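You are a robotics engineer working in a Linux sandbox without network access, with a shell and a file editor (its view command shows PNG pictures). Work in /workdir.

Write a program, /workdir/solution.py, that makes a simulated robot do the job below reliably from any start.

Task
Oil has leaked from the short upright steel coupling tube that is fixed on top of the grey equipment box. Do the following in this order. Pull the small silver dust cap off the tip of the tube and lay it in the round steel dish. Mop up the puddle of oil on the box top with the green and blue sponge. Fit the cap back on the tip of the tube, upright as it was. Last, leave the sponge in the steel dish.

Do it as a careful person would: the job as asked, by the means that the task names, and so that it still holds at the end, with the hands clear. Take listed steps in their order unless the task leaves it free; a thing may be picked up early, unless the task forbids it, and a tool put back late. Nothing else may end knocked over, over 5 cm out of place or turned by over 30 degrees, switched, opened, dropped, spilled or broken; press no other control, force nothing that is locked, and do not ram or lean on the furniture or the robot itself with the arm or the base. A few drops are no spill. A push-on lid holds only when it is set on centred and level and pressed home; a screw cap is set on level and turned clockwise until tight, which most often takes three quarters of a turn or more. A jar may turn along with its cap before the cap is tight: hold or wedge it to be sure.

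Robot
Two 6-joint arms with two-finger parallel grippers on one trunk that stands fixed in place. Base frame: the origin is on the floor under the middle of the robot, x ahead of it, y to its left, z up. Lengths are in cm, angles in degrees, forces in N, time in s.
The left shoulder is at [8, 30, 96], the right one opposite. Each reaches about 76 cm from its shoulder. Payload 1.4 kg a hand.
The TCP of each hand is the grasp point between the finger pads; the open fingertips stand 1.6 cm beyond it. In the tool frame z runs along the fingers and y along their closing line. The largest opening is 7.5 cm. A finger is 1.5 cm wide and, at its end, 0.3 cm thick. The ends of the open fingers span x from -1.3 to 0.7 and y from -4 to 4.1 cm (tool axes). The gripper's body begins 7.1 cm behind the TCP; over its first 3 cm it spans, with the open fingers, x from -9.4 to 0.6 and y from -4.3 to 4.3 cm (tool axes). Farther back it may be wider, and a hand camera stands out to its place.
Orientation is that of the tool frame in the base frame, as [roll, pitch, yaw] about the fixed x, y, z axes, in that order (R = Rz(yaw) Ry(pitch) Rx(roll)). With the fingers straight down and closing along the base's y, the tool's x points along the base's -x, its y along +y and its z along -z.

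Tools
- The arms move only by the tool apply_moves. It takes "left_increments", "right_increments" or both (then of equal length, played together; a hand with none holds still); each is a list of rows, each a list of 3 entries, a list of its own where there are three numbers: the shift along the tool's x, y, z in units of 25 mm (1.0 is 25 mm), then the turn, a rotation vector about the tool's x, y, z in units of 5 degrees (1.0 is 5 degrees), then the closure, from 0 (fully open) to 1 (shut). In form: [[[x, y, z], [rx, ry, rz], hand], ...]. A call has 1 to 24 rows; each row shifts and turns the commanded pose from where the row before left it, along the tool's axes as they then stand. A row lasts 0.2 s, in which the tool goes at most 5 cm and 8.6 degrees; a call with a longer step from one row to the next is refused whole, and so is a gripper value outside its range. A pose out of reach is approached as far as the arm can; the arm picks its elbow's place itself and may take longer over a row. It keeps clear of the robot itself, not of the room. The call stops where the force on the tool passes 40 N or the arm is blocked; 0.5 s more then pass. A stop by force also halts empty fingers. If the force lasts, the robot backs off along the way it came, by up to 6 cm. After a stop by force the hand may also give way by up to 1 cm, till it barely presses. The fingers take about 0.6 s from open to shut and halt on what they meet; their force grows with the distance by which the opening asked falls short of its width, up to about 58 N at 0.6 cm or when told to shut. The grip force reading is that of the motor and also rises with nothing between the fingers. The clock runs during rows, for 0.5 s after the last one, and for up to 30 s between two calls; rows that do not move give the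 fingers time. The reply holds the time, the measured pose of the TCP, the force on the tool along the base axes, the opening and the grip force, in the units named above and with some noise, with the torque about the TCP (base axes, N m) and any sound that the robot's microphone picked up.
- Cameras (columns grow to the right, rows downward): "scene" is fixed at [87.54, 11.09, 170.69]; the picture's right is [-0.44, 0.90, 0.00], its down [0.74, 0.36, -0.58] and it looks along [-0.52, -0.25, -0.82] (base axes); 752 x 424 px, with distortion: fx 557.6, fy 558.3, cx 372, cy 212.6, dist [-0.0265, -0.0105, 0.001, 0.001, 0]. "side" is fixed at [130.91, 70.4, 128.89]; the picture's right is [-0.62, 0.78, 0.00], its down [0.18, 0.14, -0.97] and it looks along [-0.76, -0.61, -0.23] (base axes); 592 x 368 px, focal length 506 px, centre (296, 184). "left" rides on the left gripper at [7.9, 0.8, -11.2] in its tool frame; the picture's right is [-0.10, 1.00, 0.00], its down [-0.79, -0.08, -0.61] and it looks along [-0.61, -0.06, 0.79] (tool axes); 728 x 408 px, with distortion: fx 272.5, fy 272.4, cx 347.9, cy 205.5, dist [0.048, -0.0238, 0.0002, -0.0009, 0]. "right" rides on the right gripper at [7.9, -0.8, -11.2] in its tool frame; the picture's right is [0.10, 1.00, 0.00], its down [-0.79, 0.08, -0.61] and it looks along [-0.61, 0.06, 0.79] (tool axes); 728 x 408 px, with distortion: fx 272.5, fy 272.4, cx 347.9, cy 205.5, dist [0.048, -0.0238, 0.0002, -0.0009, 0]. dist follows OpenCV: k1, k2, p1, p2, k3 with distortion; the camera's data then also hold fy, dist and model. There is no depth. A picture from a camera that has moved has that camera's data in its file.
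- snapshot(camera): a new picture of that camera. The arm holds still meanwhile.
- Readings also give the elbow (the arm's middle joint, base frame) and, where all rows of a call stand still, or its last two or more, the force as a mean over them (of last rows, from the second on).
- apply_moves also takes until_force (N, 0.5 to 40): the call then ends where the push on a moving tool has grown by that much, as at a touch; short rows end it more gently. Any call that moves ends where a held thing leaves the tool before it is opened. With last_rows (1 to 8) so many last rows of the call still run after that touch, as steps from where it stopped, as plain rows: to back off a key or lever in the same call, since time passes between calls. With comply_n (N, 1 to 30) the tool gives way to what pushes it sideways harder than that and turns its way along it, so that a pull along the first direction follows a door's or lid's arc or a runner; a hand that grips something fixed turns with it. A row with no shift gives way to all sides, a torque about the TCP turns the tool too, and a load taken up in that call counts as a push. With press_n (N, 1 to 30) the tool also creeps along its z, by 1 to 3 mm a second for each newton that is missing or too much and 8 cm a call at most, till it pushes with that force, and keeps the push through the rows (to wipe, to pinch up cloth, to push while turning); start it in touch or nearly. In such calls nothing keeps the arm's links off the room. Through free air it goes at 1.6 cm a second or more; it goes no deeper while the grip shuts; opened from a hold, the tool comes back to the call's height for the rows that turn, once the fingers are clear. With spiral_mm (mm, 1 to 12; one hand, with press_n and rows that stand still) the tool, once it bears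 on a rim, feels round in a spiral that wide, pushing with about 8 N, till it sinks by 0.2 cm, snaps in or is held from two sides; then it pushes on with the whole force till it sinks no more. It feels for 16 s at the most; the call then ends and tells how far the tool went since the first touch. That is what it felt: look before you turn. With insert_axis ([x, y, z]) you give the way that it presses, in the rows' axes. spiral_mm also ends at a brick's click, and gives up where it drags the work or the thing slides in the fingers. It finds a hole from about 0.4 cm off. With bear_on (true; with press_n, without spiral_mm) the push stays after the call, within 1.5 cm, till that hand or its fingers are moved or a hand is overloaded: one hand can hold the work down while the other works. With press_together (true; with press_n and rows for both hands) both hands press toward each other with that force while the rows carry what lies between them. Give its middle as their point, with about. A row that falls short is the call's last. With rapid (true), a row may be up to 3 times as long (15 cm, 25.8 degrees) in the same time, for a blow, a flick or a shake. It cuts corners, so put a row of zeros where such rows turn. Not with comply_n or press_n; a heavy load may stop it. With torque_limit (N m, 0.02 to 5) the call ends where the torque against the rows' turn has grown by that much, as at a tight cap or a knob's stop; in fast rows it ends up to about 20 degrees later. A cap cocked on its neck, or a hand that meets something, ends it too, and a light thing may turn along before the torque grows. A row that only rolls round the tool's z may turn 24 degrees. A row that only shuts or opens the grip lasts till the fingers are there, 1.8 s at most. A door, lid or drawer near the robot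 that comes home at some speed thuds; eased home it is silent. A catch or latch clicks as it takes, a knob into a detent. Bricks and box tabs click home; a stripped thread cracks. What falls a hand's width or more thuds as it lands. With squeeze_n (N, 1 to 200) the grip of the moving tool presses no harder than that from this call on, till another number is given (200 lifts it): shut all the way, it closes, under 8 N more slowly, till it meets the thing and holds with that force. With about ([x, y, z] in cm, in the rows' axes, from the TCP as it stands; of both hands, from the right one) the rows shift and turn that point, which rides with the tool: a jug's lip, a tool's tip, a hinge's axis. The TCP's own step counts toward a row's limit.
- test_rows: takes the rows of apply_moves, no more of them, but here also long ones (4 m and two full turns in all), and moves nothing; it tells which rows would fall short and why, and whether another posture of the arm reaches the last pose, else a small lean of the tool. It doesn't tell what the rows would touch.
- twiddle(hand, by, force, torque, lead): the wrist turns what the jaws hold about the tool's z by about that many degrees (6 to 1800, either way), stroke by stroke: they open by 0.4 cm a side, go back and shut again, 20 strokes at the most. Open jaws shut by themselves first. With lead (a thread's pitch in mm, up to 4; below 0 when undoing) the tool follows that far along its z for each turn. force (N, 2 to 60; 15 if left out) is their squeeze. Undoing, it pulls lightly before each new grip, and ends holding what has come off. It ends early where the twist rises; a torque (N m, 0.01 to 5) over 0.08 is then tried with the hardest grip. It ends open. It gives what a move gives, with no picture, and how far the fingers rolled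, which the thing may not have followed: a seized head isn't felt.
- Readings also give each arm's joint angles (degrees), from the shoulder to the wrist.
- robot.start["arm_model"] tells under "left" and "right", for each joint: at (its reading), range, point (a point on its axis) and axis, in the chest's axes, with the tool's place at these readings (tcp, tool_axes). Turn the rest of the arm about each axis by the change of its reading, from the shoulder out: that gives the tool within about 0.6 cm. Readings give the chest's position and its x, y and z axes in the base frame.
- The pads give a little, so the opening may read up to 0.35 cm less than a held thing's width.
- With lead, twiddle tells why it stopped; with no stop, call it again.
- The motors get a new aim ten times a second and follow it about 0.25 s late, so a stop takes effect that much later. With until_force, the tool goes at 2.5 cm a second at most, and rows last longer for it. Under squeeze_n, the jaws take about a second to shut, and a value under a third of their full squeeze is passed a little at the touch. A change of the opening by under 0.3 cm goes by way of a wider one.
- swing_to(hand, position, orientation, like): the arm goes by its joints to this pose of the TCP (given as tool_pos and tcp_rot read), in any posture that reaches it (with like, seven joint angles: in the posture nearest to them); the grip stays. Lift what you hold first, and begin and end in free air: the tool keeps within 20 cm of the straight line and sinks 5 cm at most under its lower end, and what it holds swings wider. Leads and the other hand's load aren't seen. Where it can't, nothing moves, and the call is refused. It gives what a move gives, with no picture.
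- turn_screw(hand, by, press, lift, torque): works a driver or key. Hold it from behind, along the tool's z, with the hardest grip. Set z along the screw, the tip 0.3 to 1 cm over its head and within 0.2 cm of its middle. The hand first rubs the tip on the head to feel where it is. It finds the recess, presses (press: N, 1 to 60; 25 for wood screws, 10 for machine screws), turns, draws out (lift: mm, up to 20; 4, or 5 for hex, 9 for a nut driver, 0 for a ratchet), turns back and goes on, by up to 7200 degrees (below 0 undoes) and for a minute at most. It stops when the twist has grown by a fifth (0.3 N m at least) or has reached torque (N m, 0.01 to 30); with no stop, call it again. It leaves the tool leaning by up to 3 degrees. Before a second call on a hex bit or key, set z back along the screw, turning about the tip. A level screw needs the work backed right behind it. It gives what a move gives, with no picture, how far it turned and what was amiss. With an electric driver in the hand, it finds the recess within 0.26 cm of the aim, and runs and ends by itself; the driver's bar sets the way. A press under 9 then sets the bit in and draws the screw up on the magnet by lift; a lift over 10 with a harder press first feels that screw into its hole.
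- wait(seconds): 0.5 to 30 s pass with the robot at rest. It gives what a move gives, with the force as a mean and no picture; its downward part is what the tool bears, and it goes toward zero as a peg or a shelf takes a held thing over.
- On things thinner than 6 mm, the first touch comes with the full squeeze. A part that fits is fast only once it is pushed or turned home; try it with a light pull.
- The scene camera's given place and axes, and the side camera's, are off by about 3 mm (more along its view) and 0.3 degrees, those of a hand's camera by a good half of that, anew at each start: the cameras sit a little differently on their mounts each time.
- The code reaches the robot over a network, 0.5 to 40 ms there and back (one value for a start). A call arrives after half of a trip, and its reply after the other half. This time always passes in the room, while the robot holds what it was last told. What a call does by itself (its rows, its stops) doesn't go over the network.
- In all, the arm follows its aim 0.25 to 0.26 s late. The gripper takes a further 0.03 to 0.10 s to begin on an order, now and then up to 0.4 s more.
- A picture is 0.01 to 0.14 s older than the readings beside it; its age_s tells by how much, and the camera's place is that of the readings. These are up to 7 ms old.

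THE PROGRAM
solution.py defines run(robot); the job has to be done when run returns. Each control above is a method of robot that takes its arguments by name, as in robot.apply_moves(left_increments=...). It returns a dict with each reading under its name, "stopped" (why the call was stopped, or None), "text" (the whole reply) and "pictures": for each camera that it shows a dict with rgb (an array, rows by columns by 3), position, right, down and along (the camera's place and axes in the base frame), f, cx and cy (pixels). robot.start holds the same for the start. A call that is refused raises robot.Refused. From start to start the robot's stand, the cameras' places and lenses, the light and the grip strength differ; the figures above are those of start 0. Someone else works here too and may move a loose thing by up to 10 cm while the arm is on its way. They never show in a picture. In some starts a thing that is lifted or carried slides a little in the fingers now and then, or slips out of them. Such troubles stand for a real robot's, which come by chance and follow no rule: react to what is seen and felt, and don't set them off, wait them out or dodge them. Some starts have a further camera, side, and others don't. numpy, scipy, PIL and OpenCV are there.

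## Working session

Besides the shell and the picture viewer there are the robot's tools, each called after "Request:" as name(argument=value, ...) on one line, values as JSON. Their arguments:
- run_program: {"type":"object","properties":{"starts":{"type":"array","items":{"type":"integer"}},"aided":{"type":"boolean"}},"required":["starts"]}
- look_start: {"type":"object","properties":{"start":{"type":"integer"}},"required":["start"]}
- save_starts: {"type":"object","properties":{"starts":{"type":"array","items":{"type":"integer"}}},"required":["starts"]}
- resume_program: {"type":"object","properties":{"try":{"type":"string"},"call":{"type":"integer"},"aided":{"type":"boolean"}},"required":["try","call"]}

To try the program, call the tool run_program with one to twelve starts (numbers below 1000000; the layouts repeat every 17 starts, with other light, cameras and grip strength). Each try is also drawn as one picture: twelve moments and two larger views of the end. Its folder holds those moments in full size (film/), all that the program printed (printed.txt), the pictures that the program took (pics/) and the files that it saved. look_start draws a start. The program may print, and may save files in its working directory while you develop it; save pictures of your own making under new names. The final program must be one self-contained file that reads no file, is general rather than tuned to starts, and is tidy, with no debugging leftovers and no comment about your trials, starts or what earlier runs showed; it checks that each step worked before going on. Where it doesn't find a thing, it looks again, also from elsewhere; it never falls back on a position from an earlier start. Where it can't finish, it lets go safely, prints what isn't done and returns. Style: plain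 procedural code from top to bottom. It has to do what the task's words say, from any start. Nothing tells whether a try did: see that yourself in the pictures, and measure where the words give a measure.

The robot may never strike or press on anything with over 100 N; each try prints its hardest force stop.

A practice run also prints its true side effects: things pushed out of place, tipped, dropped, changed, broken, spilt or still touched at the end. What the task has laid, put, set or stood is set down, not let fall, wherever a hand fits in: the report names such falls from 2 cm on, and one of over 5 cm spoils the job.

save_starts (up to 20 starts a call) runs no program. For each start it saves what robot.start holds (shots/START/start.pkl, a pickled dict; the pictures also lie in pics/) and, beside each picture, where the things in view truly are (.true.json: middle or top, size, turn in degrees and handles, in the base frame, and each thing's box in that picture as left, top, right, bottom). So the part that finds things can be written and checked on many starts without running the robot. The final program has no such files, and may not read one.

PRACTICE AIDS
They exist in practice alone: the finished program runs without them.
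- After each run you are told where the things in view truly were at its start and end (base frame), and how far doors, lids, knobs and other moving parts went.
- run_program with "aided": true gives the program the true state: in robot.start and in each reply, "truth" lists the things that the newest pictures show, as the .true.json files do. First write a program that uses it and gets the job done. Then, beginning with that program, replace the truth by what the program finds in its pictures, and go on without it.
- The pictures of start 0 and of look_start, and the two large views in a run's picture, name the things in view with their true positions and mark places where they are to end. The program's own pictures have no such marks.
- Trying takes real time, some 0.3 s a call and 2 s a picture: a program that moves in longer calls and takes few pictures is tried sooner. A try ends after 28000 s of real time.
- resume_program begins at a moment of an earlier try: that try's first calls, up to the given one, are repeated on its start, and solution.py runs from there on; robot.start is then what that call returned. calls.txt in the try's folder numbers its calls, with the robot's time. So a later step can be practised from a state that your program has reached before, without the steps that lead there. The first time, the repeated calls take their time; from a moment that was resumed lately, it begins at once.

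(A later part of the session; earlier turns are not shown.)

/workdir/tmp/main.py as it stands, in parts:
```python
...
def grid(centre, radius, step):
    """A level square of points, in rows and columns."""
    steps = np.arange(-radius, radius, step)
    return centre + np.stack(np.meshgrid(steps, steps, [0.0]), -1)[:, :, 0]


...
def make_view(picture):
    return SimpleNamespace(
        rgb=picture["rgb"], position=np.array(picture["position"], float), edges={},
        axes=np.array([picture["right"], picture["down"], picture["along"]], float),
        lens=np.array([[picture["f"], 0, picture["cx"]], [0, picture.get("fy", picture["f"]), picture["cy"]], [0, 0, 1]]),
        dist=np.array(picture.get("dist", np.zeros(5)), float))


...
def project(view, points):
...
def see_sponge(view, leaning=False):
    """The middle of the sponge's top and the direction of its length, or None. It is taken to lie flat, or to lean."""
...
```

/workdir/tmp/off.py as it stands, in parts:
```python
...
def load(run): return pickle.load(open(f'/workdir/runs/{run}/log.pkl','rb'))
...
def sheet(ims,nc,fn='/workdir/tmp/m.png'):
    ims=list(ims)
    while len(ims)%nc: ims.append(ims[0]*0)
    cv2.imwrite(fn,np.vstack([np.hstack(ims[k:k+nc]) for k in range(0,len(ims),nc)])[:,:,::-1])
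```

Request:
run_program(starts=[44,45,46,47,48,49,50,51,52,53])

```text
start 44: the program ran to its end; ended at 237 s after 151 calls; force stops 0; side effects: none; picture: runs/024_start44/film.png
truly, at the start (base frame, cm): coupling dust cap middle [55.0, -26.5, 90.9], turned 0.0 degrees; parts dish top [43.4, 5.0, 88.0], turned 0.0 degrees; sponge middle [42.4, -10.0, 88.2]; round locating nest middle [38.0, 31.0, 90.7], turned 0.0 degrees; sealed kit pack middle [54.3, 30.5, 87.9], turned 0.0 degrees; sealed kit pack middle [54.5, 30.5, 90.6], turned 1.0 degrees; antenna middle [55.3, -31.7, 70.0], turned to 0.0 degrees (shut 0.0, open 180.0); pendant stop button middle [31.1, -8.0, 80.3], slid to 0.0 (shut 0.0, open 0.5); emergency stop button middle [68.7, -32.7, 74.9], slid to 0.0 (shut 0.0, open 0.6); blue reset button middle [68.8, -30.6, 68.7], slid to -0.0 (shut 0.0, open 0.3); steel parts dish middle [43.4, 5.0, 88.7], turned 0.0 degrees; oblong locating nest middle [71.9, 31.5, 90.7], turned 1.0 degrees; cordless control pendant middle [30.8, 1.0, 67.5], turned -90.0 degrees; equipment box isolator middle [78.3, -18.5, 69.0], turned to 90.0 degrees (shut 0.0, open 90.0)
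truly, at the end (base frame, cm): coupling dust cap middle [55.0, -26.5, 90.9], turned 1.0 degrees; parts dish top [43.4, 5.0, 88.0], turned 0.0 degrees; sponge middle [43.8, 5.4, 89.6]; steel parts dish middle [43.4, 5.0, 88.7], turned 0.0 degrees; round locating nest middle [38.0, 31.0, 90.7], turned 0.0 degrees; pendant power switch middle [31.1, 10.0, 79.5], turned to 90.0 degrees (shut 0.0, open 90.0); sealed kit pack middle [54.5, 30.5, 90.6], turned 1.0 degrees; sealed kit pack middle [54.3, 30.5, 87.9], turned 0.0 degrees; cordless control pendant middle [30.8, 1.0, 67.5], turned -90.0 degrees; oblong locating nest middle [71.9, 31.5, 90.7], turned 1.0 degrees
truly, parts that move: antenna turns from 0 (shut) to 180 (open) degrees: 0 at the start, 0 to 0 on the way, 0 at the end; pendant stop button slides from 0 (shut) to 5 (open) mm: 0 at the start, 0 to 0 on the way, 0 at the end; emergency stop button slides from 0 (shut) to 6 (open) mm: 0 at the start, 0 to 0 on the way, 0 at the end; blue reset button slides from 0 (shut) to 3 (open) mm: -0 at the start, -0 to -0 on the way, -0 at the end; equipment box isolator turns from 0 (shut) to 90 (open) degrees: 90 at the start, 90 to 90 on the way, 90 at the end; pendant power switch turns from 0 (shut) to 90 (open) degrees: 90 at the start, 90 to 90 on the way, 90 at the end

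start 45: the program ran to its end; ended at 254 s after 162 calls; force stops 0; side effects: none; picture: runs/024_start45/film.png
truly, at the start (base frame, cm): coupling dust cap middle [55.0, -21.5, 90.9], turned 0.0 degrees; parts dish top [43.4, 10.0, 88.0], turned 0.0 degrees; sponge middle [42.4, -5.0, 88.2]; pendant power switch middle [31.1, 15.0, 79.5], turned to 90.0 degrees (shut 0.0, open 90.0); round locating nest middle [38.0, 36.0, 90.7], turned 0.0 degrees; steel parts dish middle [43.4, 10.0, 88.7], turned 0.0 degrees; antenna middle [55.3, -26.7, 70.0], turned to 0.0 degrees (shut 0.0, open 180.0); sealed kit pack middle [54.3, 35.5, 87.9], turned 0.0 degrees; sealed kit pack middle [54.5, 35.5, 90.6], turned 1.0 degrees; cordless control pendant middle [30.8, 6.0, 67.5], turned -90.0 degrees; pendant stop button middle [31.1, -3.0, 80.3], slid to 0.0 (shut 0.0, open 0.5); emergency stop button middle [68.7, -27.7, 74.9], slid to 0.0 (shut 0.0, open 0.6); blue reset button middle [68.8, -25.6, 68.7], slid to -0.0 (shut 0.0, open 0.3); oblong locating nest middle [71.9, 36.5, 90.7], turned 1.0 degrees
truly, at the end (base frame, cm): coupling dust cap middle [55.0, -21.5, 90.9], turned 0.0 degrees; parts dish top [43.4, 10.0, 88.0], turned 0.0 degrees; sponge middle [43.8, 10.5, 89.6]; steel parts dish middle [43.4, 10.0, 88.7], turned 0.0 degrees; round locating nest middle [38.0, 36.0, 90.7], turned 0.0 degrees; pendant stop button middle [31.1, -3.0, 80.3], slid to 0.0 (shut 0.0, open 0.5); pendant power switch middle [31.1, 15.0, 79.5], turned to 90.0 degrees (shut 0.0, open 90.0); sealed kit pack middle [54.5, 35.5, 90.6], turned 1.0 degrees; sealed kit pack middle [54.3, 35.5, 87.9], turned 0.0 degrees; cordless control pendant middle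 [30.8, 6.0, 67.5], turned -90.0 degrees; oblong locating nest middle [71.9, 36.5, 90.7], turned 1.0 degrees
truly, parts that move: pendant power switch turns from 0 (shut) to 90 (open) degrees: 90 at the start, 90 to 90 on the way, 90 at the end; antenna turns from 0 (shut) to 180 (open) degrees: 0 at the start, 0 to 0 on the way, 0 at the end; pendant stop button slides from 0 (shut) to 5 (open) mm: 0 at the start, 0 to 0 on the way, 0 at the end; emergency stop button slides from 0 (shut) to 6 (open) mm: 0 at the start, 0 to 0 on the way, 0 at the end; blue reset button slides from 0 (shut) to 3 (open) mm: -0 at the start, -0 to -0 on the way, -0 at the end

start 46: the program ran to its end; ended at 248 s after 150 calls; force stops 0; side effects: none; picture: runs/024_start46/film.png
truly, at the start (base frame, cm): coupling dust cap middle [55.0, -21.5, 90.9], turned 0.0 degrees; parts dish top [43.4, 10.0, 88.0], turned 0.0 degrees; sponge middle [42.4, -5.0, 88.2]; pendant power switch middle [31.1, 15.0, 79.5], turned to 90.0 degrees (shut 0.0, open 90.0); round locating nest middle [38.0, 36.0, 90.7], turned 0.0 degrees; steel parts dish middle [43.4, 10.0, 88.7], turned 0.0 degrees; antenna middle [55.3, -26.7, 70.0], turned to 0.0 degrees (shut 0.0, open 180.0); sealed kit pack middle [54.3, 35.5, 87.9], turned 0.0 degrees; sealed kit pack middle [54.5, 35.5, 90.6], turned 1.0 degrees; cordless control pendant middle [30.8, 6.0, 67.5], turned -90.0 degrees; pendant stop button middle [31.1, -3.0, 80.3], slid to 0.0 (shut 0.0, open 0.5); emergency stop button middle [68.7, -27.7, 74.9], slid to 0.0 (shut 0.0, open 0.6); blue reset button middle [68.8, -25.6, 68.7], slid to -0.0 (shut 0.0, open 0.3); oblong locating nest middle [71.9, 36.5, 90.7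], turned 1.0 degrees
truly, at the end (base frame, cm): coupling dust cap middle [55.0, -21.5, 90.9], turned 0.0 degrees; parts dish top [43.4, 10.0, 88.0], turned 0.0 degrees; sponge middle [43.8, 10.4, 89.6]; steel parts dish middle [43.4, 10.0, 88.7], turned 0.0 degrees; round locating nest middle [38.0, 36.0, 90.7], turned 0.0 degrees; pendant stop button middle [31.1, -3.0, 80.3], slid to 0.0 (shut 0.0, open 0.5); pendant power switch middle [31.1, 15.0, 79.5], turned to 90.0 degrees (shut 0.0, open 90.0); sealed kit pack middle [54.5, 35.5, 90.6], turned 1.0 degrees; sealed kit pack middle [54.3, 35.5, 87.9], turned 0.0 degrees; cordless control pendant middle [30.8, 6.0, 67.5], turned -90.0 degrees; oblong locating nest middle [71.9, 36.5, 90.7], turned 1.0 degrees
truly, parts that move: pendant power switch turns from 0 (shut) to 90 (open) degrees: 90 at the start, 90 to 90 on the way, 90 at the end; antenna turns from 0 (shut) to 180 (open) degrees: 0 at the start, 0 to 0 on the way, 0 at the end; pendant stop button slides from 0 (shut) to 5 (open) mm: 0 at the start, 0 to 0 on the way, 0 at the end; emergency stop button slides from 0 (shut) to 6 (open) mm: 0 at the start, 0 to 0 on the way, 0 at the end; blue reset button slides from 0 (shut) to 3 (open) mm: -0 at the start, -0 to -0 on the way, -0 at the end

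start 47: the program ran to its end; ended at 248 s after 147 calls; force stops 0; side effects: none; picture: runs/024_start47/film.png
truly, at the start (base frame, cm): coupling dust cap middle [55.0, -21.5, 90.9], turned 0.0 degrees; parts dish top [43.4, 10.0, 88.0], turned 0.0 degrees; sponge middle [42.4, -5.0, 88.2]; pendant power switch middle [31.1, 15.0, 79.5], turned to 90.0 degrees (shut 0.0, open 90.0); round locating nest middle [38.0, 36.0, 90.7], turned 0.0 degrees; steel parts dish middle [43.4, 10.0, 88.7], turned 0.0 degrees; antenna middle [55.3, -26.7, 70.0], turned to 0.0 degrees (shut 0.0, open 180.0); sealed kit pack middle [54.3, 35.5, 87.9], turned 0.0 degrees; sealed kit pack middle [54.5, 35.5, 90.6], turned 1.0 degrees; cordless control pendant middle [30.8, 6.0, 67.5], turned -90.0 degrees; pendant stop button middle [31.1, -3.0, 80.3], slid to 0.0 (shut 0.0, open 0.5); emergency stop button middle [68.7, -27.7, 74.9], slid to 0.0 (shut 0.0, open 0.6); blue reset button middle [68.8, -25.6, 68.7], slid to -0.0 (shut 0.0, open 0.3); oblong locating nest middle [71.9, 36.5, 90.7], turned 1.0 degrees
truly, at the end (base frame, cm): coupling dust cap middle [55.0, -21.5, 90.9], turned 2.0 degrees; parts dish top [43.4, 10.0, 88.0], turned 0.0 degrees; sponge middle [43.5, 10.5, 89.6]; steel parts dish middle [43.4, 10.0, 88.7], turned 0.0 degrees; round locating nest middle [38.0, 36.0, 90.7], turned 0.0 degrees; pendant stop button middle [31.1, -3.0, 80.3], slid to 0.0 (shut 0.0, open 0.5); pendant power switch middle [31.1, 15.0, 79.5], turned to 90.0 degrees (shut 0.0, open 90.0); sealed kit pack middle [54.5, 35.5, 90.6], turned 1.0 degrees; sealed kit pack middle [54.3, 35.5, 87.9], turned 0.0 degrees; cordless control pendant middle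 [30.8, 6.0, 67.5], turned -90.0 degrees; oblong locating nest middle [71.9, 36.5, 90.7], turned 1.0 degrees
truly, parts that move: pendant power switch turns from 0 (shut) to 90 (open) degrees: 90 at the start, 90 to 90 on the way, 90 at the end; antenna turns from 0 (shut) to 180 (open) degrees: 0 at the start, 0 to 0 on the way, 0 at the end; pendant stop button slides from 0 (shut) to 5 (open) mm: 0 at the start, 0 to 0 on the way, 0 at the end; emergency stop button slides from 0 (shut) to 6 (open) mm: 0 at the start, 0 to 0 on the way, 0 at the end; blue reset button slides from 0 (shut) to 3 (open) mm: -0 at the start, -0 to -0 on the way, -0 at the end

start 48: the program ran to its end; ended at 257 s after 164 calls; force stops 0; side effects: none; picture: runs/024_start48/film.png
truly, at the start (base frame, cm): coupling dust cap middle [55.0, -21.5, 90.9], turned 0.0 degrees; parts dish top [43.4, 10.0, 88.0], turned 0.0 degrees; sponge middle [42.4, -5.0, 88.2]; pendant power switch middle [31.1, 15.0, 79.5], turned to 90.0 degrees (shut 0.0, open 90.0); round locating nest middle [38.0, 36.0, 90.7], turned 0.0 degrees; steel parts dish middle [43.4, 10.0, 88.7], turned 0.0 degrees; antenna middle [55.3, -26.7, 70.0], turned to 0.0 degrees (shut 0.0, open 180.0); sealed kit pack middle [54.3, 35.5, 87.9], turned 0.0 degrees; sealed kit pack middle [54.5, 35.5, 90.6], turned 1.0 degrees; cordless control pendant middle [30.8, 6.0, 67.5], turned -90.0 degrees; pendant stop button middle [31.1, -3.0, 80.3], slid to 0.0 (shut 0.0, open 0.5); emergency stop button middle [68.7, -27.7, 74.9], slid to 0.0 (shut 0.0, open 0.6); blue reset button middle [68.8, -25.6, 68.7], slid to -0.0 (shut 0.0, open 0.3); oblong locating nest middle [71.9, 36.5, 90.7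], turned 1.0 degrees
truly, at the end (base frame, cm): coupling dust cap middle [55.0, -21.5, 90.9], turned 0.0 degrees; parts dish top [43.4, 10.0, 88.0], turned 0.0 degrees; sponge middle [43.8, 10.4, 89.6]; steel parts dish middle [43.4, 10.0, 88.7], turned 0.0 degrees; round locating nest middle [38.0, 36.0, 90.7], turned 0.0 degrees; pendant stop button middle [31.1, -3.0, 80.3], slid to 0.0 (shut 0.0, open 0.5); pendant power switch middle [31.1, 15.0, 79.5], turned to 90.0 degrees (shut 0.0, open 90.0); sealed kit pack middle [54.5, 35.5, 90.6], turned 1.0 degrees; sealed kit pack middle [54.3, 35.5, 87.9], turned 0.0 degrees; cordless control pendant middle [30.8, 6.0, 67.5], turned -90.0 degrees; oblong locating nest middle [71.9, 36.5, 90.7], turned 1.0 degrees
truly, parts that move: pendant power switch turns from 0 (shut) to 90 (open) degrees: 90 at the start, 90 to 90 on the way, 90 at the end; antenna turns from 0 (shut) to 180 (open) degrees: 0 at the start, 0 to 0 on the way, 0 at the end; pendant stop button slides from 0 (shut) to 5 (open) mm: 0 at the start, 0 to 0 on the way, 0 at the end; emergency stop button slides from 0 (shut) to 6 (open) mm: 0 at the start, 0 to 0 on the way, 0 at the end; blue reset button slides from 0 (shut) to 3 (open) mm: -0 at the start, -0 to -0 on the way, -0 at the end

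start 49: the program ran to its end; ended at 267 s after 167 calls; force stops 0; side effects: none; picture: runs/024_start49/film.png
truly, at the start (base frame, cm): coupling dust cap middle [55.0, -21.5, 90.9], turned 0.0 degrees; parts dish top [43.4, 10.0, 88.0], turned 0.0 degrees; sponge middle [42.4, -5.0, 88.2]; pendant power switch middle [31.1, 15.0, 79.5], turned to 90.0 degrees (shut 0.0, open 90.0); round locating nest middle [38.0, 36.0, 90.7], turned 0.0 degrees; steel parts dish middle [43.4, 10.0, 88.7], turned 0.0 degrees; antenna middle [55.3, -26.7, 70.0], turned to 0.0 degrees (shut 0.0, open 180.0); sealed kit pack middle [54.3, 35.5, 87.9], turned 0.0 degrees; sealed kit pack middle [54.5, 35.5, 90.6], turned 1.0 degrees; cordless control pendant middle [30.8, 6.0, 67.5], turned -90.0 degrees; pendant stop button middle [31.1, -3.0, 80.3], slid to 0.0 (shut 0.0, open 0.5); emergency stop button middle [68.7, -27.7, 74.9], slid to 0.0 (shut 0.0, open 0.6); blue reset button middle [68.8, -25.6, 68.7], slid to -0.0 (shut 0.0, open 0.3); oblong locating nest middle [71.9, 36.5, 90.7], turned 1.0 degrees
truly, at the end (base frame, cm): coupling dust cap middle [55.0, -21.5, 90.9], turned 0.0 degrees; parts dish top [43.4, 10.0, 88.0], turned 0.0 degrees; sponge middle [43.8, 10.2, 89.6]; steel parts dish middle [43.4, 10.0, 88.7], turned 0.0 degrees; round locating nest middle [38.0, 36.0, 90.7], turned 0.0 degrees; pendant stop button middle [31.1, -3.0, 80.3], slid to 0.0 (shut 0.0, open 0.5); pendant power switch middle [31.1, 15.0, 79.5], turned to 90.0 degrees (shut 0.0, open 90.0); sealed kit pack middle [54.5, 35.5, 90.6], turned 1.0 degrees; sealed kit pack middle [54.3, 35.5, 87.9], turned 0.0 degrees; cordless control pendant middle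 [30.8, 6.0, 67.5], turned -90.0 degrees; oblong locating nest middle [71.9, 36.5, 90.7], turned 1.0 degrees
truly, parts that move: pendant power switch turns from 0 (shut) to 90 (open) degrees: 90 at the start, 90 to 90 on the way, 90 at the end; antenna turns from 0 (shut) to 180 (open) degrees: 0 at the start, 0 to 0 on the way, 0 at the end; pendant stop button slides from 0 (shut) to 5 (open) mm: 0 at the start, 0 to 0 on the way, 0 at the end; emergency stop button slides from 0 (shut) to 6 (open) mm: 0 at the start, 0 to 0 on the way, 0 at the end; blue reset button slides from 0 (shut) to 3 (open) mm: -0 at the start, -0 to -0 on the way, -0 at the end

start 50: the program ran to its end; ended at 236 s after 136 calls; force stops 0; side effects: none; picture: runs/024_start50/film.png
truly, at the start (base frame, cm): coupling dust cap middle [55.0, -21.5, 90.9], turned 0.0 degrees; parts dish top [43.4, 10.0, 88.0], turned 0.0 degrees; sponge middle [42.4, -5.0, 88.2]; pendant power switch middle [31.1, 15.0, 79.5], turned to 90.0 degrees (shut 0.0, open 90.0); round locating nest middle [38.0, 36.0, 90.7], turned 0.0 degrees; steel parts dish middle [43.4, 10.0, 88.7], turned 0.0 degrees; antenna middle [55.3, -26.7, 70.0], turned to 0.0 degrees (shut 0.0, open 180.0); sealed kit pack middle [54.3, 35.5, 87.9], turned 0.0 degrees; sealed kit pack middle [54.5, 35.5, 90.6], turned 1.0 degrees; cordless control pendant middle [30.8, 6.0, 67.5], turned -90.0 degrees; pendant stop button middle [31.1, -3.0, 80.3], slid to 0.0 (shut 0.0, open 0.5); emergency stop button middle [68.7, -27.7, 74.9], slid to 0.0 (shut 0.0, open 0.6); blue reset button middle [68.8, -25.6, 68.7], slid to -0.0 (shut 0.0, open 0.3); oblong locating nest middle [71.9, 36.5, 90.7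], turned 1.0 degrees
truly, at the end (base frame, cm): coupling dust cap middle [55.0, -21.5, 90.9], turned 1.0 degrees; parts dish top [43.4, 10.0, 88.0], turned 0.0 degrees; sponge middle [43.5, 10.5, 89.6]; steel parts dish middle [43.4, 10.0, 88.7], turned 0.0 degrees; round locating nest middle [38.0, 36.0, 90.7], turned 0.0 degrees; pendant stop button middle [31.1, -3.0, 80.3], slid to 0.0 (shut 0.0, open 0.5); pendant power switch middle [31.1, 15.0, 79.5], turned to 90.0 degrees (shut 0.0, open 90.0); sealed kit pack middle [54.5, 35.5, 90.6], turned 1.0 degrees; sealed kit pack middle [54.3, 35.5, 87.9], turned 0.0 degrees; cordless control pendant middle [30.8, 6.0, 67.5], turned -90.0 degrees; oblong locating nest middle [71.9, 36.5, 90.7], turned 1.0 degrees
truly, parts that move: pendant power switch turns from 0 (shut) to 90 (open) degrees: 90 at the start, 90 to 90 on the way, 90 at the end; antenna turns from 0 (shut) to 180 (open) degrees: 0 at the start, 0 to 0 on the way, 0 at the end; pendant stop button slides from 0 (shut) to 5 (open) mm: 0 at the start, 0 to 0 on the way, 0 at the end; emergency stop button slides from 0 (shut) to 6 (open) mm: 0 at the start, 0 to 0 on the way, 0 at the end; blue reset button slides from 0 (shut) to 3 (open) mm: -0 at the start, -0 to -0 on the way, -0 at the end; equipment box isolator turns from 0 (shut) to 90 (open) degrees: 90 at the start, 90 to 90 on the way, 90 at the end

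start 51: the program ran to its end; ended at 224 s after 134 calls; force stops 0; side effects: none; picture: runs/024_start51/film.png
truly, at the start (base frame, cm): coupling dust cap middle [60.0, -26.5, 90.9], turned 0.0 degrees; parts dish top [48.4, 5.0, 88.0], turned 0.0 degrees; sponge middle [47.4, -10.0, 88.2]; round locating nest middle [43.0, 31.0, 90.7], turned 0.0 degrees; pendant power switch middle [36.1, 10.0, 79.5], turned to 90.0 degrees (shut 0.0, open 90.0); pendant stop button middle [36.1, -8.0, 80.3], slid to 0.0 (shut 0.0, open 0.5); antenna middle [60.3, -31.7, 70.0], turned to 0.0 degrees (shut 0.0, open 180.0); sealed kit pack middle [59.3, 30.5, 87.9], turned 0.0 degrees; sealed kit pack middle [59.5, 30.5, 90.6], turned 1.0 degrees; steel parts dish middle [48.4, 5.0, 88.7], turned 0.0 degrees; cordless control pendant middle [35.8, 1.0, 67.5], turned -90.0 degrees; blue reset button middle [73.8, -30.6, 68.7], slid to -0.0 (shut 0.0, open 0.3)
truly, at the end (base frame, cm): coupling dust cap middle [60.0, -26.5, 90.9], turned 2.0 degrees; parts dish top [48.4, 5.0, 88.0], turned 0.0 degrees; sponge middle [48.7, 5.1, 89.6]; steel parts dish middle [48.4, 5.0, 88.7], turned 0.0 degrees; round locating nest middle [43.0, 31.0, 90.7], turned 0.0 degrees; pendant stop button middle [36.1, -8.0, 80.3], slid to 0.0 (shut 0.0, open 0.5); pendant power switch middle [36.1, 10.0, 79.5], turned to 90.0 degrees (shut 0.0, open 90.0); cordless control pendant middle [35.8, 1.0, 67.5], turned -90.0 degrees; sealed kit pack middle [59.5, 30.5, 90.6], turned 1.0 degrees; sealed kit pack middle [59.3, 30.5, 87.9], turned 0.0 degrees
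truly, parts that move: pendant power switch turns from 0 (shut) to 90 (open) degrees: 90 at the start, 90 to 90 on the way, 90 at the end; pendant stop button slides from 0 (shut) to 5 (open) mm: 0 at the start, 0 to 0 on the way, 0 at the end; antenna turns from 0 (shut) to 180 (open) degrees: 0 at the start, 0 to 0 on the way, 0 at the end; blue reset button slides from 0 (shut) to 3 (open) mm: -0 at the start, -0 to -0 on the way, -0 at the end; emergency stop button slides from 0 (shut) to 6 (open) mm: 0 at the start, 0 to 0 on the way, 0 at the end

start 52: the program ran to its end; ended at 237 s after 154 calls; force stops 0; side effects: none; picture: runs/024_start52/film.png
truly, at the start (base frame, cm): coupling dust cap middle [55.0, -26.5, 90.9], turned 0.0 degrees; parts dish top [43.4, 5.0, 88.0], turned 0.0 degrees; sponge middle [42.4, -10.0, 88.2]; antenna middle [55.3, -31.7, 70.0], turned to 0.0 degrees (shut 0.0, open 180.0); round locating nest middle [38.0, 31.0, 90.7], turned 0.0 degrees; pendant stop button middle [31.1, -8.0, 80.3], slid to 0.0 (shut 0.0, open 0.5); emergency stop button middle [68.7, -32.7, 74.9], slid to 0.0 (shut 0.0, open 0.6); blue reset button middle [68.8, -30.6, 68.7], slid to -0.0 (shut 0.0, open 0.3); steel parts dish middle [43.4, 5.0, 88.7], turned 0.0 degrees; sealed kit pack middle [54.5, 30.5, 90.6], turned 1.0 degrees; sealed kit pack middle [54.3, 30.5, 87.9], turned 0.0 degrees; cordless control pendant middle [30.8, 1.0, 67.5], turned -90.0 degrees; pendant power switch middle [31.1, 10.0, 79.5], turned to 90.0 degrees (shut 0.0, open 90.0)
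truly, at the end (base frame, cm): coupling dust cap middle [55.0, -26.5, 90.9], turned 0.0 degrees; parts dish top [43.4, 5.0, 88.0], turned 0.0 degrees; sponge middle [43.6, 5.4, 89.6]; steel parts dish middle [43.4, 5.0, 88.7], turned 0.0 degrees; pendant stop button middle [31.1, -8.0, 80.3], slid to 0.0 (shut 0.0, open 0.5); pendant power switch middle [31.1, 10.0, 79.5], turned to 90.0 degrees (shut 0.0, open 90.0); round locating nest middle [38.0, 31.0, 90.7], turned 0.0 degrees; cordless control pendant middle [30.8, 1.0, 67.5], turned -90.0 degrees; sealed kit pack middle [54.5, 30.5, 90.6], turned 1.0 degrees; sealed kit pack middle [54.3, 30.5, 87.9], turned 0.0 degrees
truly, parts that move: antenna turns from 0 (shut) to 180 (open) degrees: 0 at the start, 0 to 0 on the way, 0 at the end; pendant stop button slides from 0 (shut) to 5 (open) mm: 0 at the start, 0 to 0 on the way, 0 at the end; emergency stop button slides from 0 (shut) to 6 (open) mm: 0 at the start, 0 to 0 on the way, 0 at the end; blue reset button slides from 0 (shut) to 3 (open) mm: -0 at the start, -0 to -0 on the way, -0 at the end; pendant power switch turns from 0 (shut) to 90 (open) degrees: 90 at the start, 90 to 90 on the way, 90 at the end

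start 53: the program ran to its end; ended at 243 s after 143 calls; force stops 0; side effects: none; picture: runs/024_start53/film.png
truly, at the start (base frame, cm): coupling dust cap middle [55.0, -21.5, 90.9], turned 0.0 degrees; parts dish top [43.4, 10.0, 88.0], turned 0.0 degrees; sponge middle [42.4, -5.0, 88.2]; pendant power switch middle [31.1, 15.0, 79.5], turned to 90.0 degrees (shut 0.0, open 90.0); round locating nest middle [38.0, 36.0, 90.7], turned 0.0 degrees; steel parts dish middle [43.4, 10.0, 88.7], turned 0.0 degrees; antenna middle [55.3, -26.7, 70.0], turned to 0.0 degrees (shut 0.0, open 180.0); sealed kit pack middle [54.3, 35.5, 87.9], turned 0.0 degrees; sealed kit pack middle [54.5, 35.5, 90.6], turned 1.0 degrees; cordless control pendant middle [30.8, 6.0, 67.5], turned -90.0 degrees; pendant stop button middle [31.1, -3.0, 80.3], slid to 0.0 (shut 0.0, open 0.5); emergency stop button middle [68.7, -27.7, 74.9], slid to 0.0 (shut 0.0, open 0.6); blue reset button middle [68.8, -25.6, 68.7], slid to -0.0 (shut 0.0, open 0.3); oblong locating nest middle [71.9, 36.5, 90.7], turned 1.0 degrees
truly, at the end (base frame, cm): coupling dust cap middle [55.0, -21.5, 90.9], turned 0.0 degrees; parts dish top [43.4, 10.0, 88.0], turned 0.0 degrees; sponge middle [43.7, 10.1, 89.6]; steel parts dish middle [43.4, 10.0, 88.7], turned 0.0 degrees; round locating nest middle [38.0, 36.0, 90.7], turned 0.0 degrees; pendant stop button middle [31.1, -3.0, 80.3], slid to 0.0 (shut 0.0, open 0.5); pendant power switch middle [31.1, 15.0, 79.5], turned to 90.0 degrees (shut 0.0, open 90.0); sealed kit pack middle [54.5, 35.5, 90.6], turned 1.0 degrees; sealed kit pack middle [54.3, 35.5, 87.9], turned 0.0 degrees; cordless control pendant middle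 [30.8, 6.0, 67.5], turned -90.0 degrees; oblong locating nest middle [71.9, 36.5, 90.7], turned 1.0 degrees
truly, parts that move: pendant power switch turns from 0 (shut) to 90 (open) degrees: 90 at the start, 90 to 90 on the way, 90 at the end; antenna turns from 0 (shut) to 180 (open) degrees: 0 at the start, 0 to 0 on the way, 0 at the end; pendant stop button slides from 0 (shut) to 5 (open) mm: 0 at the start, 0 to 0 on the way, 0 at the end; emergency stop button slides from 0 (shut) to 6 (open) mm: 0 at the start, 0 to 0 on the way, 0 at the end; blue reset button slides from 0 (shut) to 3 (open) mm: -0 at the start, -0 to -0 on the way, -0 at the end
```

```bash
cd /workdir; ls runs/024_start44 runs/024_start44/film; ls runs/024_start44/pics | head -12; ls runs/024_start44/pics | wc -l; cat runs/024_*/printed.txt
```

```text
runs/024_start44:
calls.txt
film
film.png
pics
printed.txt
solution.py

runs/024_start44/film:
00_0s.png
01_14s.png
02_34s.png
03_45s.png
04_64s.png
05_84s.png
06_103s.png
07_123s.png
08_152s.png
09_172s.png
10_206s.png
11_237s.png
000_left.json
000_left.png
000_right.json
000_right.png
000_scene.json
000_scene.png
000_side.json
000_side.png
007_scene.json
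007_scene.png
009_right.json
009_right.png
82
```

View /workdir/runs/024_start44/film.png

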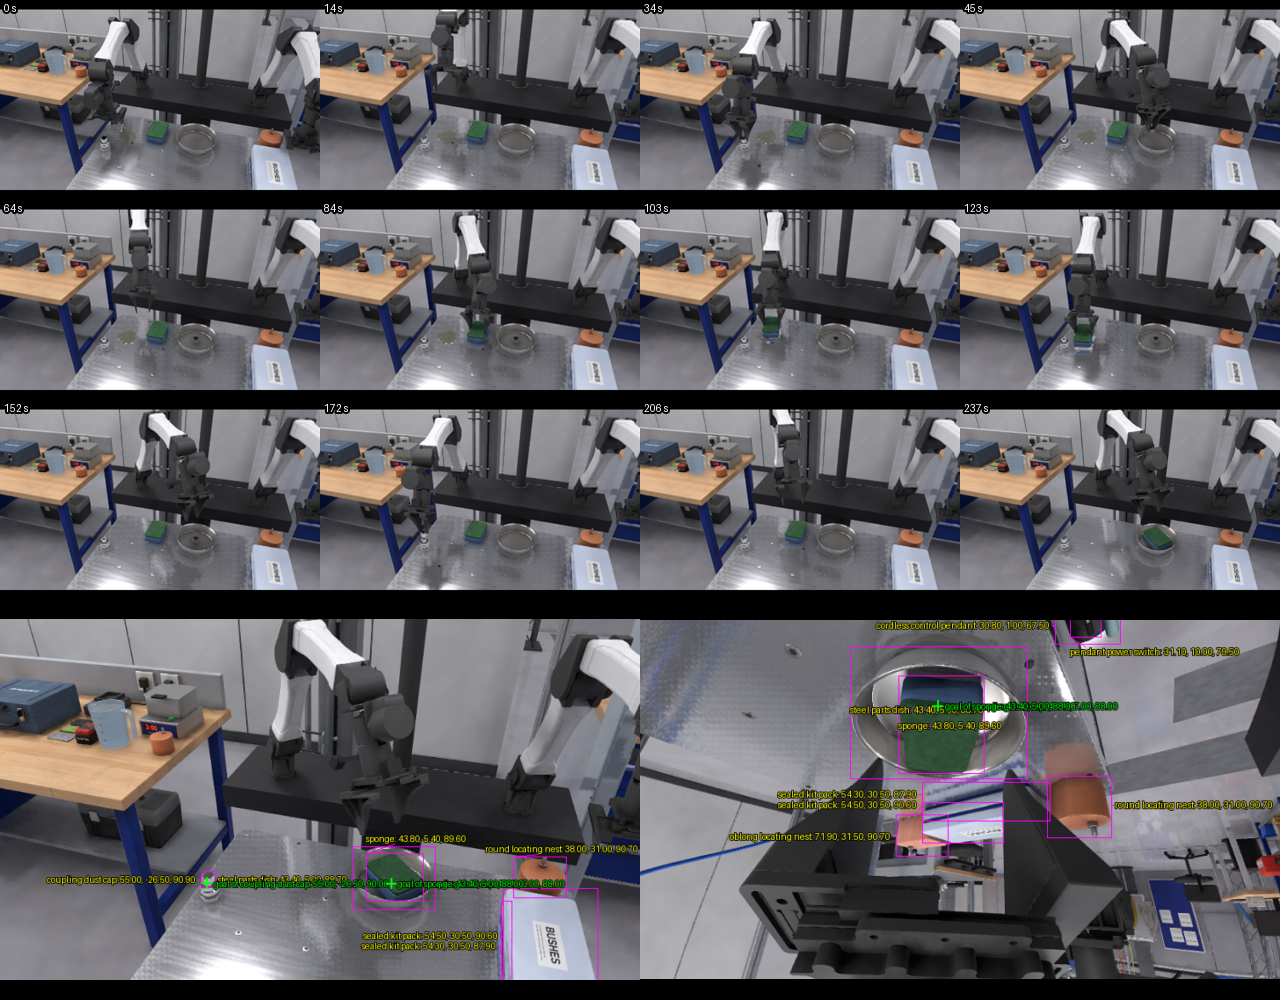

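```bash
cd /workdir/tmp; cat > oil.py <<'E'
from off import *
import glob,json
ims=[]
for run in sorted(glob.glob('/workdir/runs/'+sys.argv[1])):
    P=sorted(glob.glob(run+'/pics/*_right.png')); F=sorted(glob.glob(run+'/film/*.png'))
    rd=lambda f: cv2.imread(f)[:,:,::-1]
    j=json.load(open(run+'/pics/000_scene.json')); v=make_view(dict(j,rgb=rd(F[0])))
    s=see_sponge(make_view(dict(j,rgb=rd(run+'/pics/000_scene.png'))))
    c=(s[0] if s else np.array([44,-8,89.8]))+[5,-11,0]; c[2]=86.6
    G=grid(c,11,0.12)
    row=[]
    for f in (sorted(glob.glob(run+'/pics/*_scene.png'))[1],F[-1]):
        im=rd(f); k=im.shape[1]/rd(run+'/pics/000_scene.png').shape[1]
        row.append(cv2.remap(im,(project(v,G)*k).astype(np.float32),None,cv2.INTER_CUBIC))
    best=[]
    for f in P:
        w=make_view(dict(json.load(open(f[:-3]+'json')),rgb=rd(f))); u=project(w,c)
        if 40<u[1]<150 and 200<u[0]<520 and w.position[2]>101: best.append((f,w))
    for f,w in (best[0],best[-1]): row.append(cv2.remap(w.rgb,project(w,G).astype(np.float32),None,cv2.INTER_CUBIC))
    im=np.ascontiguousarray(np.hstack(row)[::-1]); cv2.putText(im,run.split('_')[-1],(3,15),0,.5,(255,0,0),1); ims.append(im)
sheet(ims,2)
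E
python oil.py '024_*'
```

```text
(no output)
```

View /workdir/tmp/m.png

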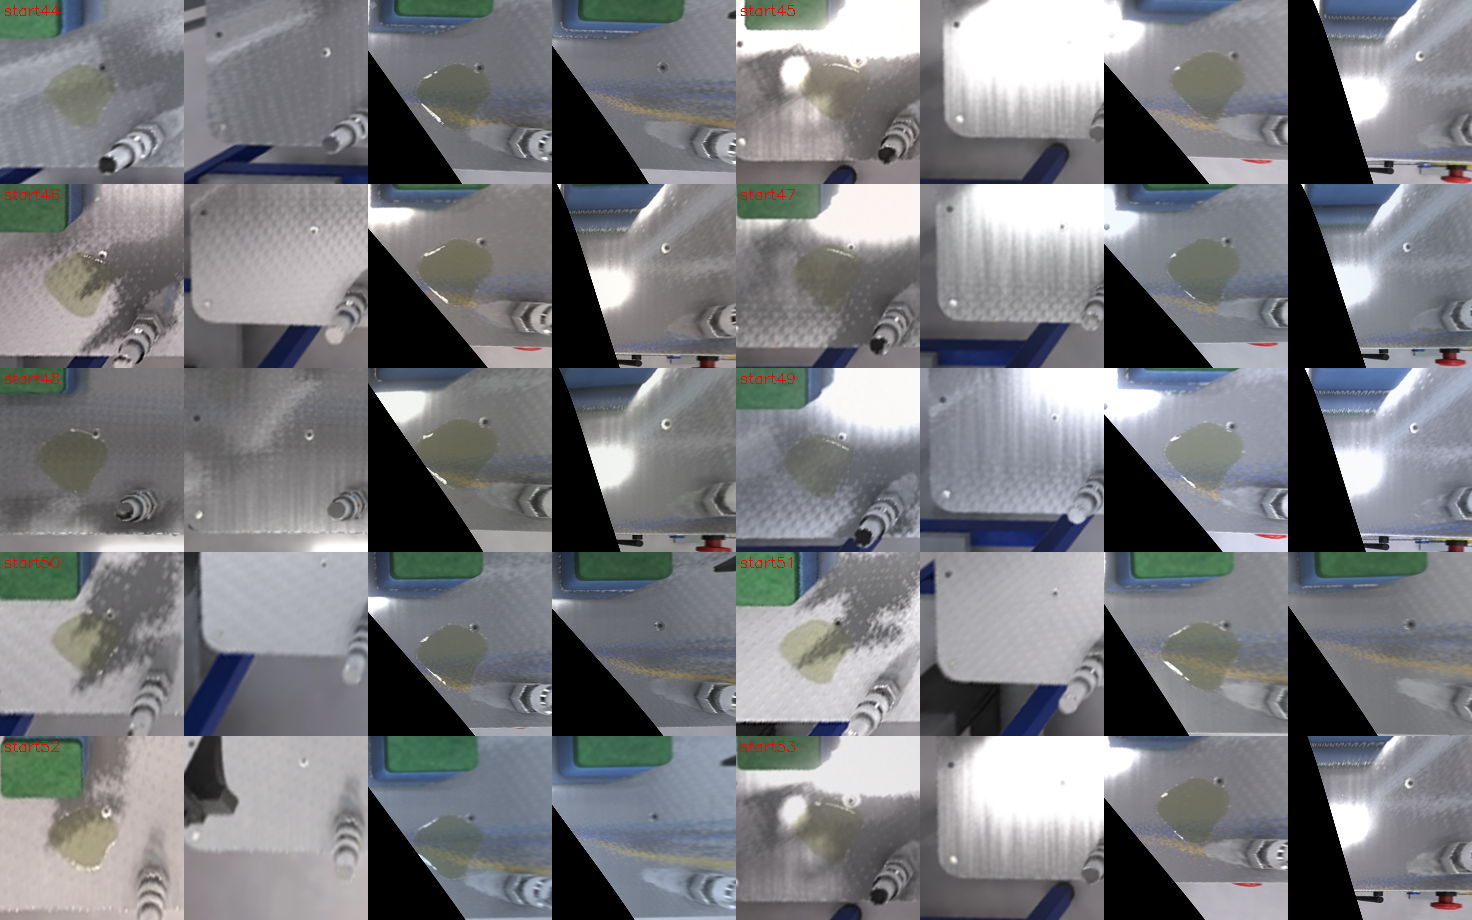

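```bash
cd /workdir; (cat tmp/main.py tmp/dev.py; echo "_SEED, _DO = 1, (1, 1)"; cat tmp/slips.py) > solution.py
```

```text
(no output)
```

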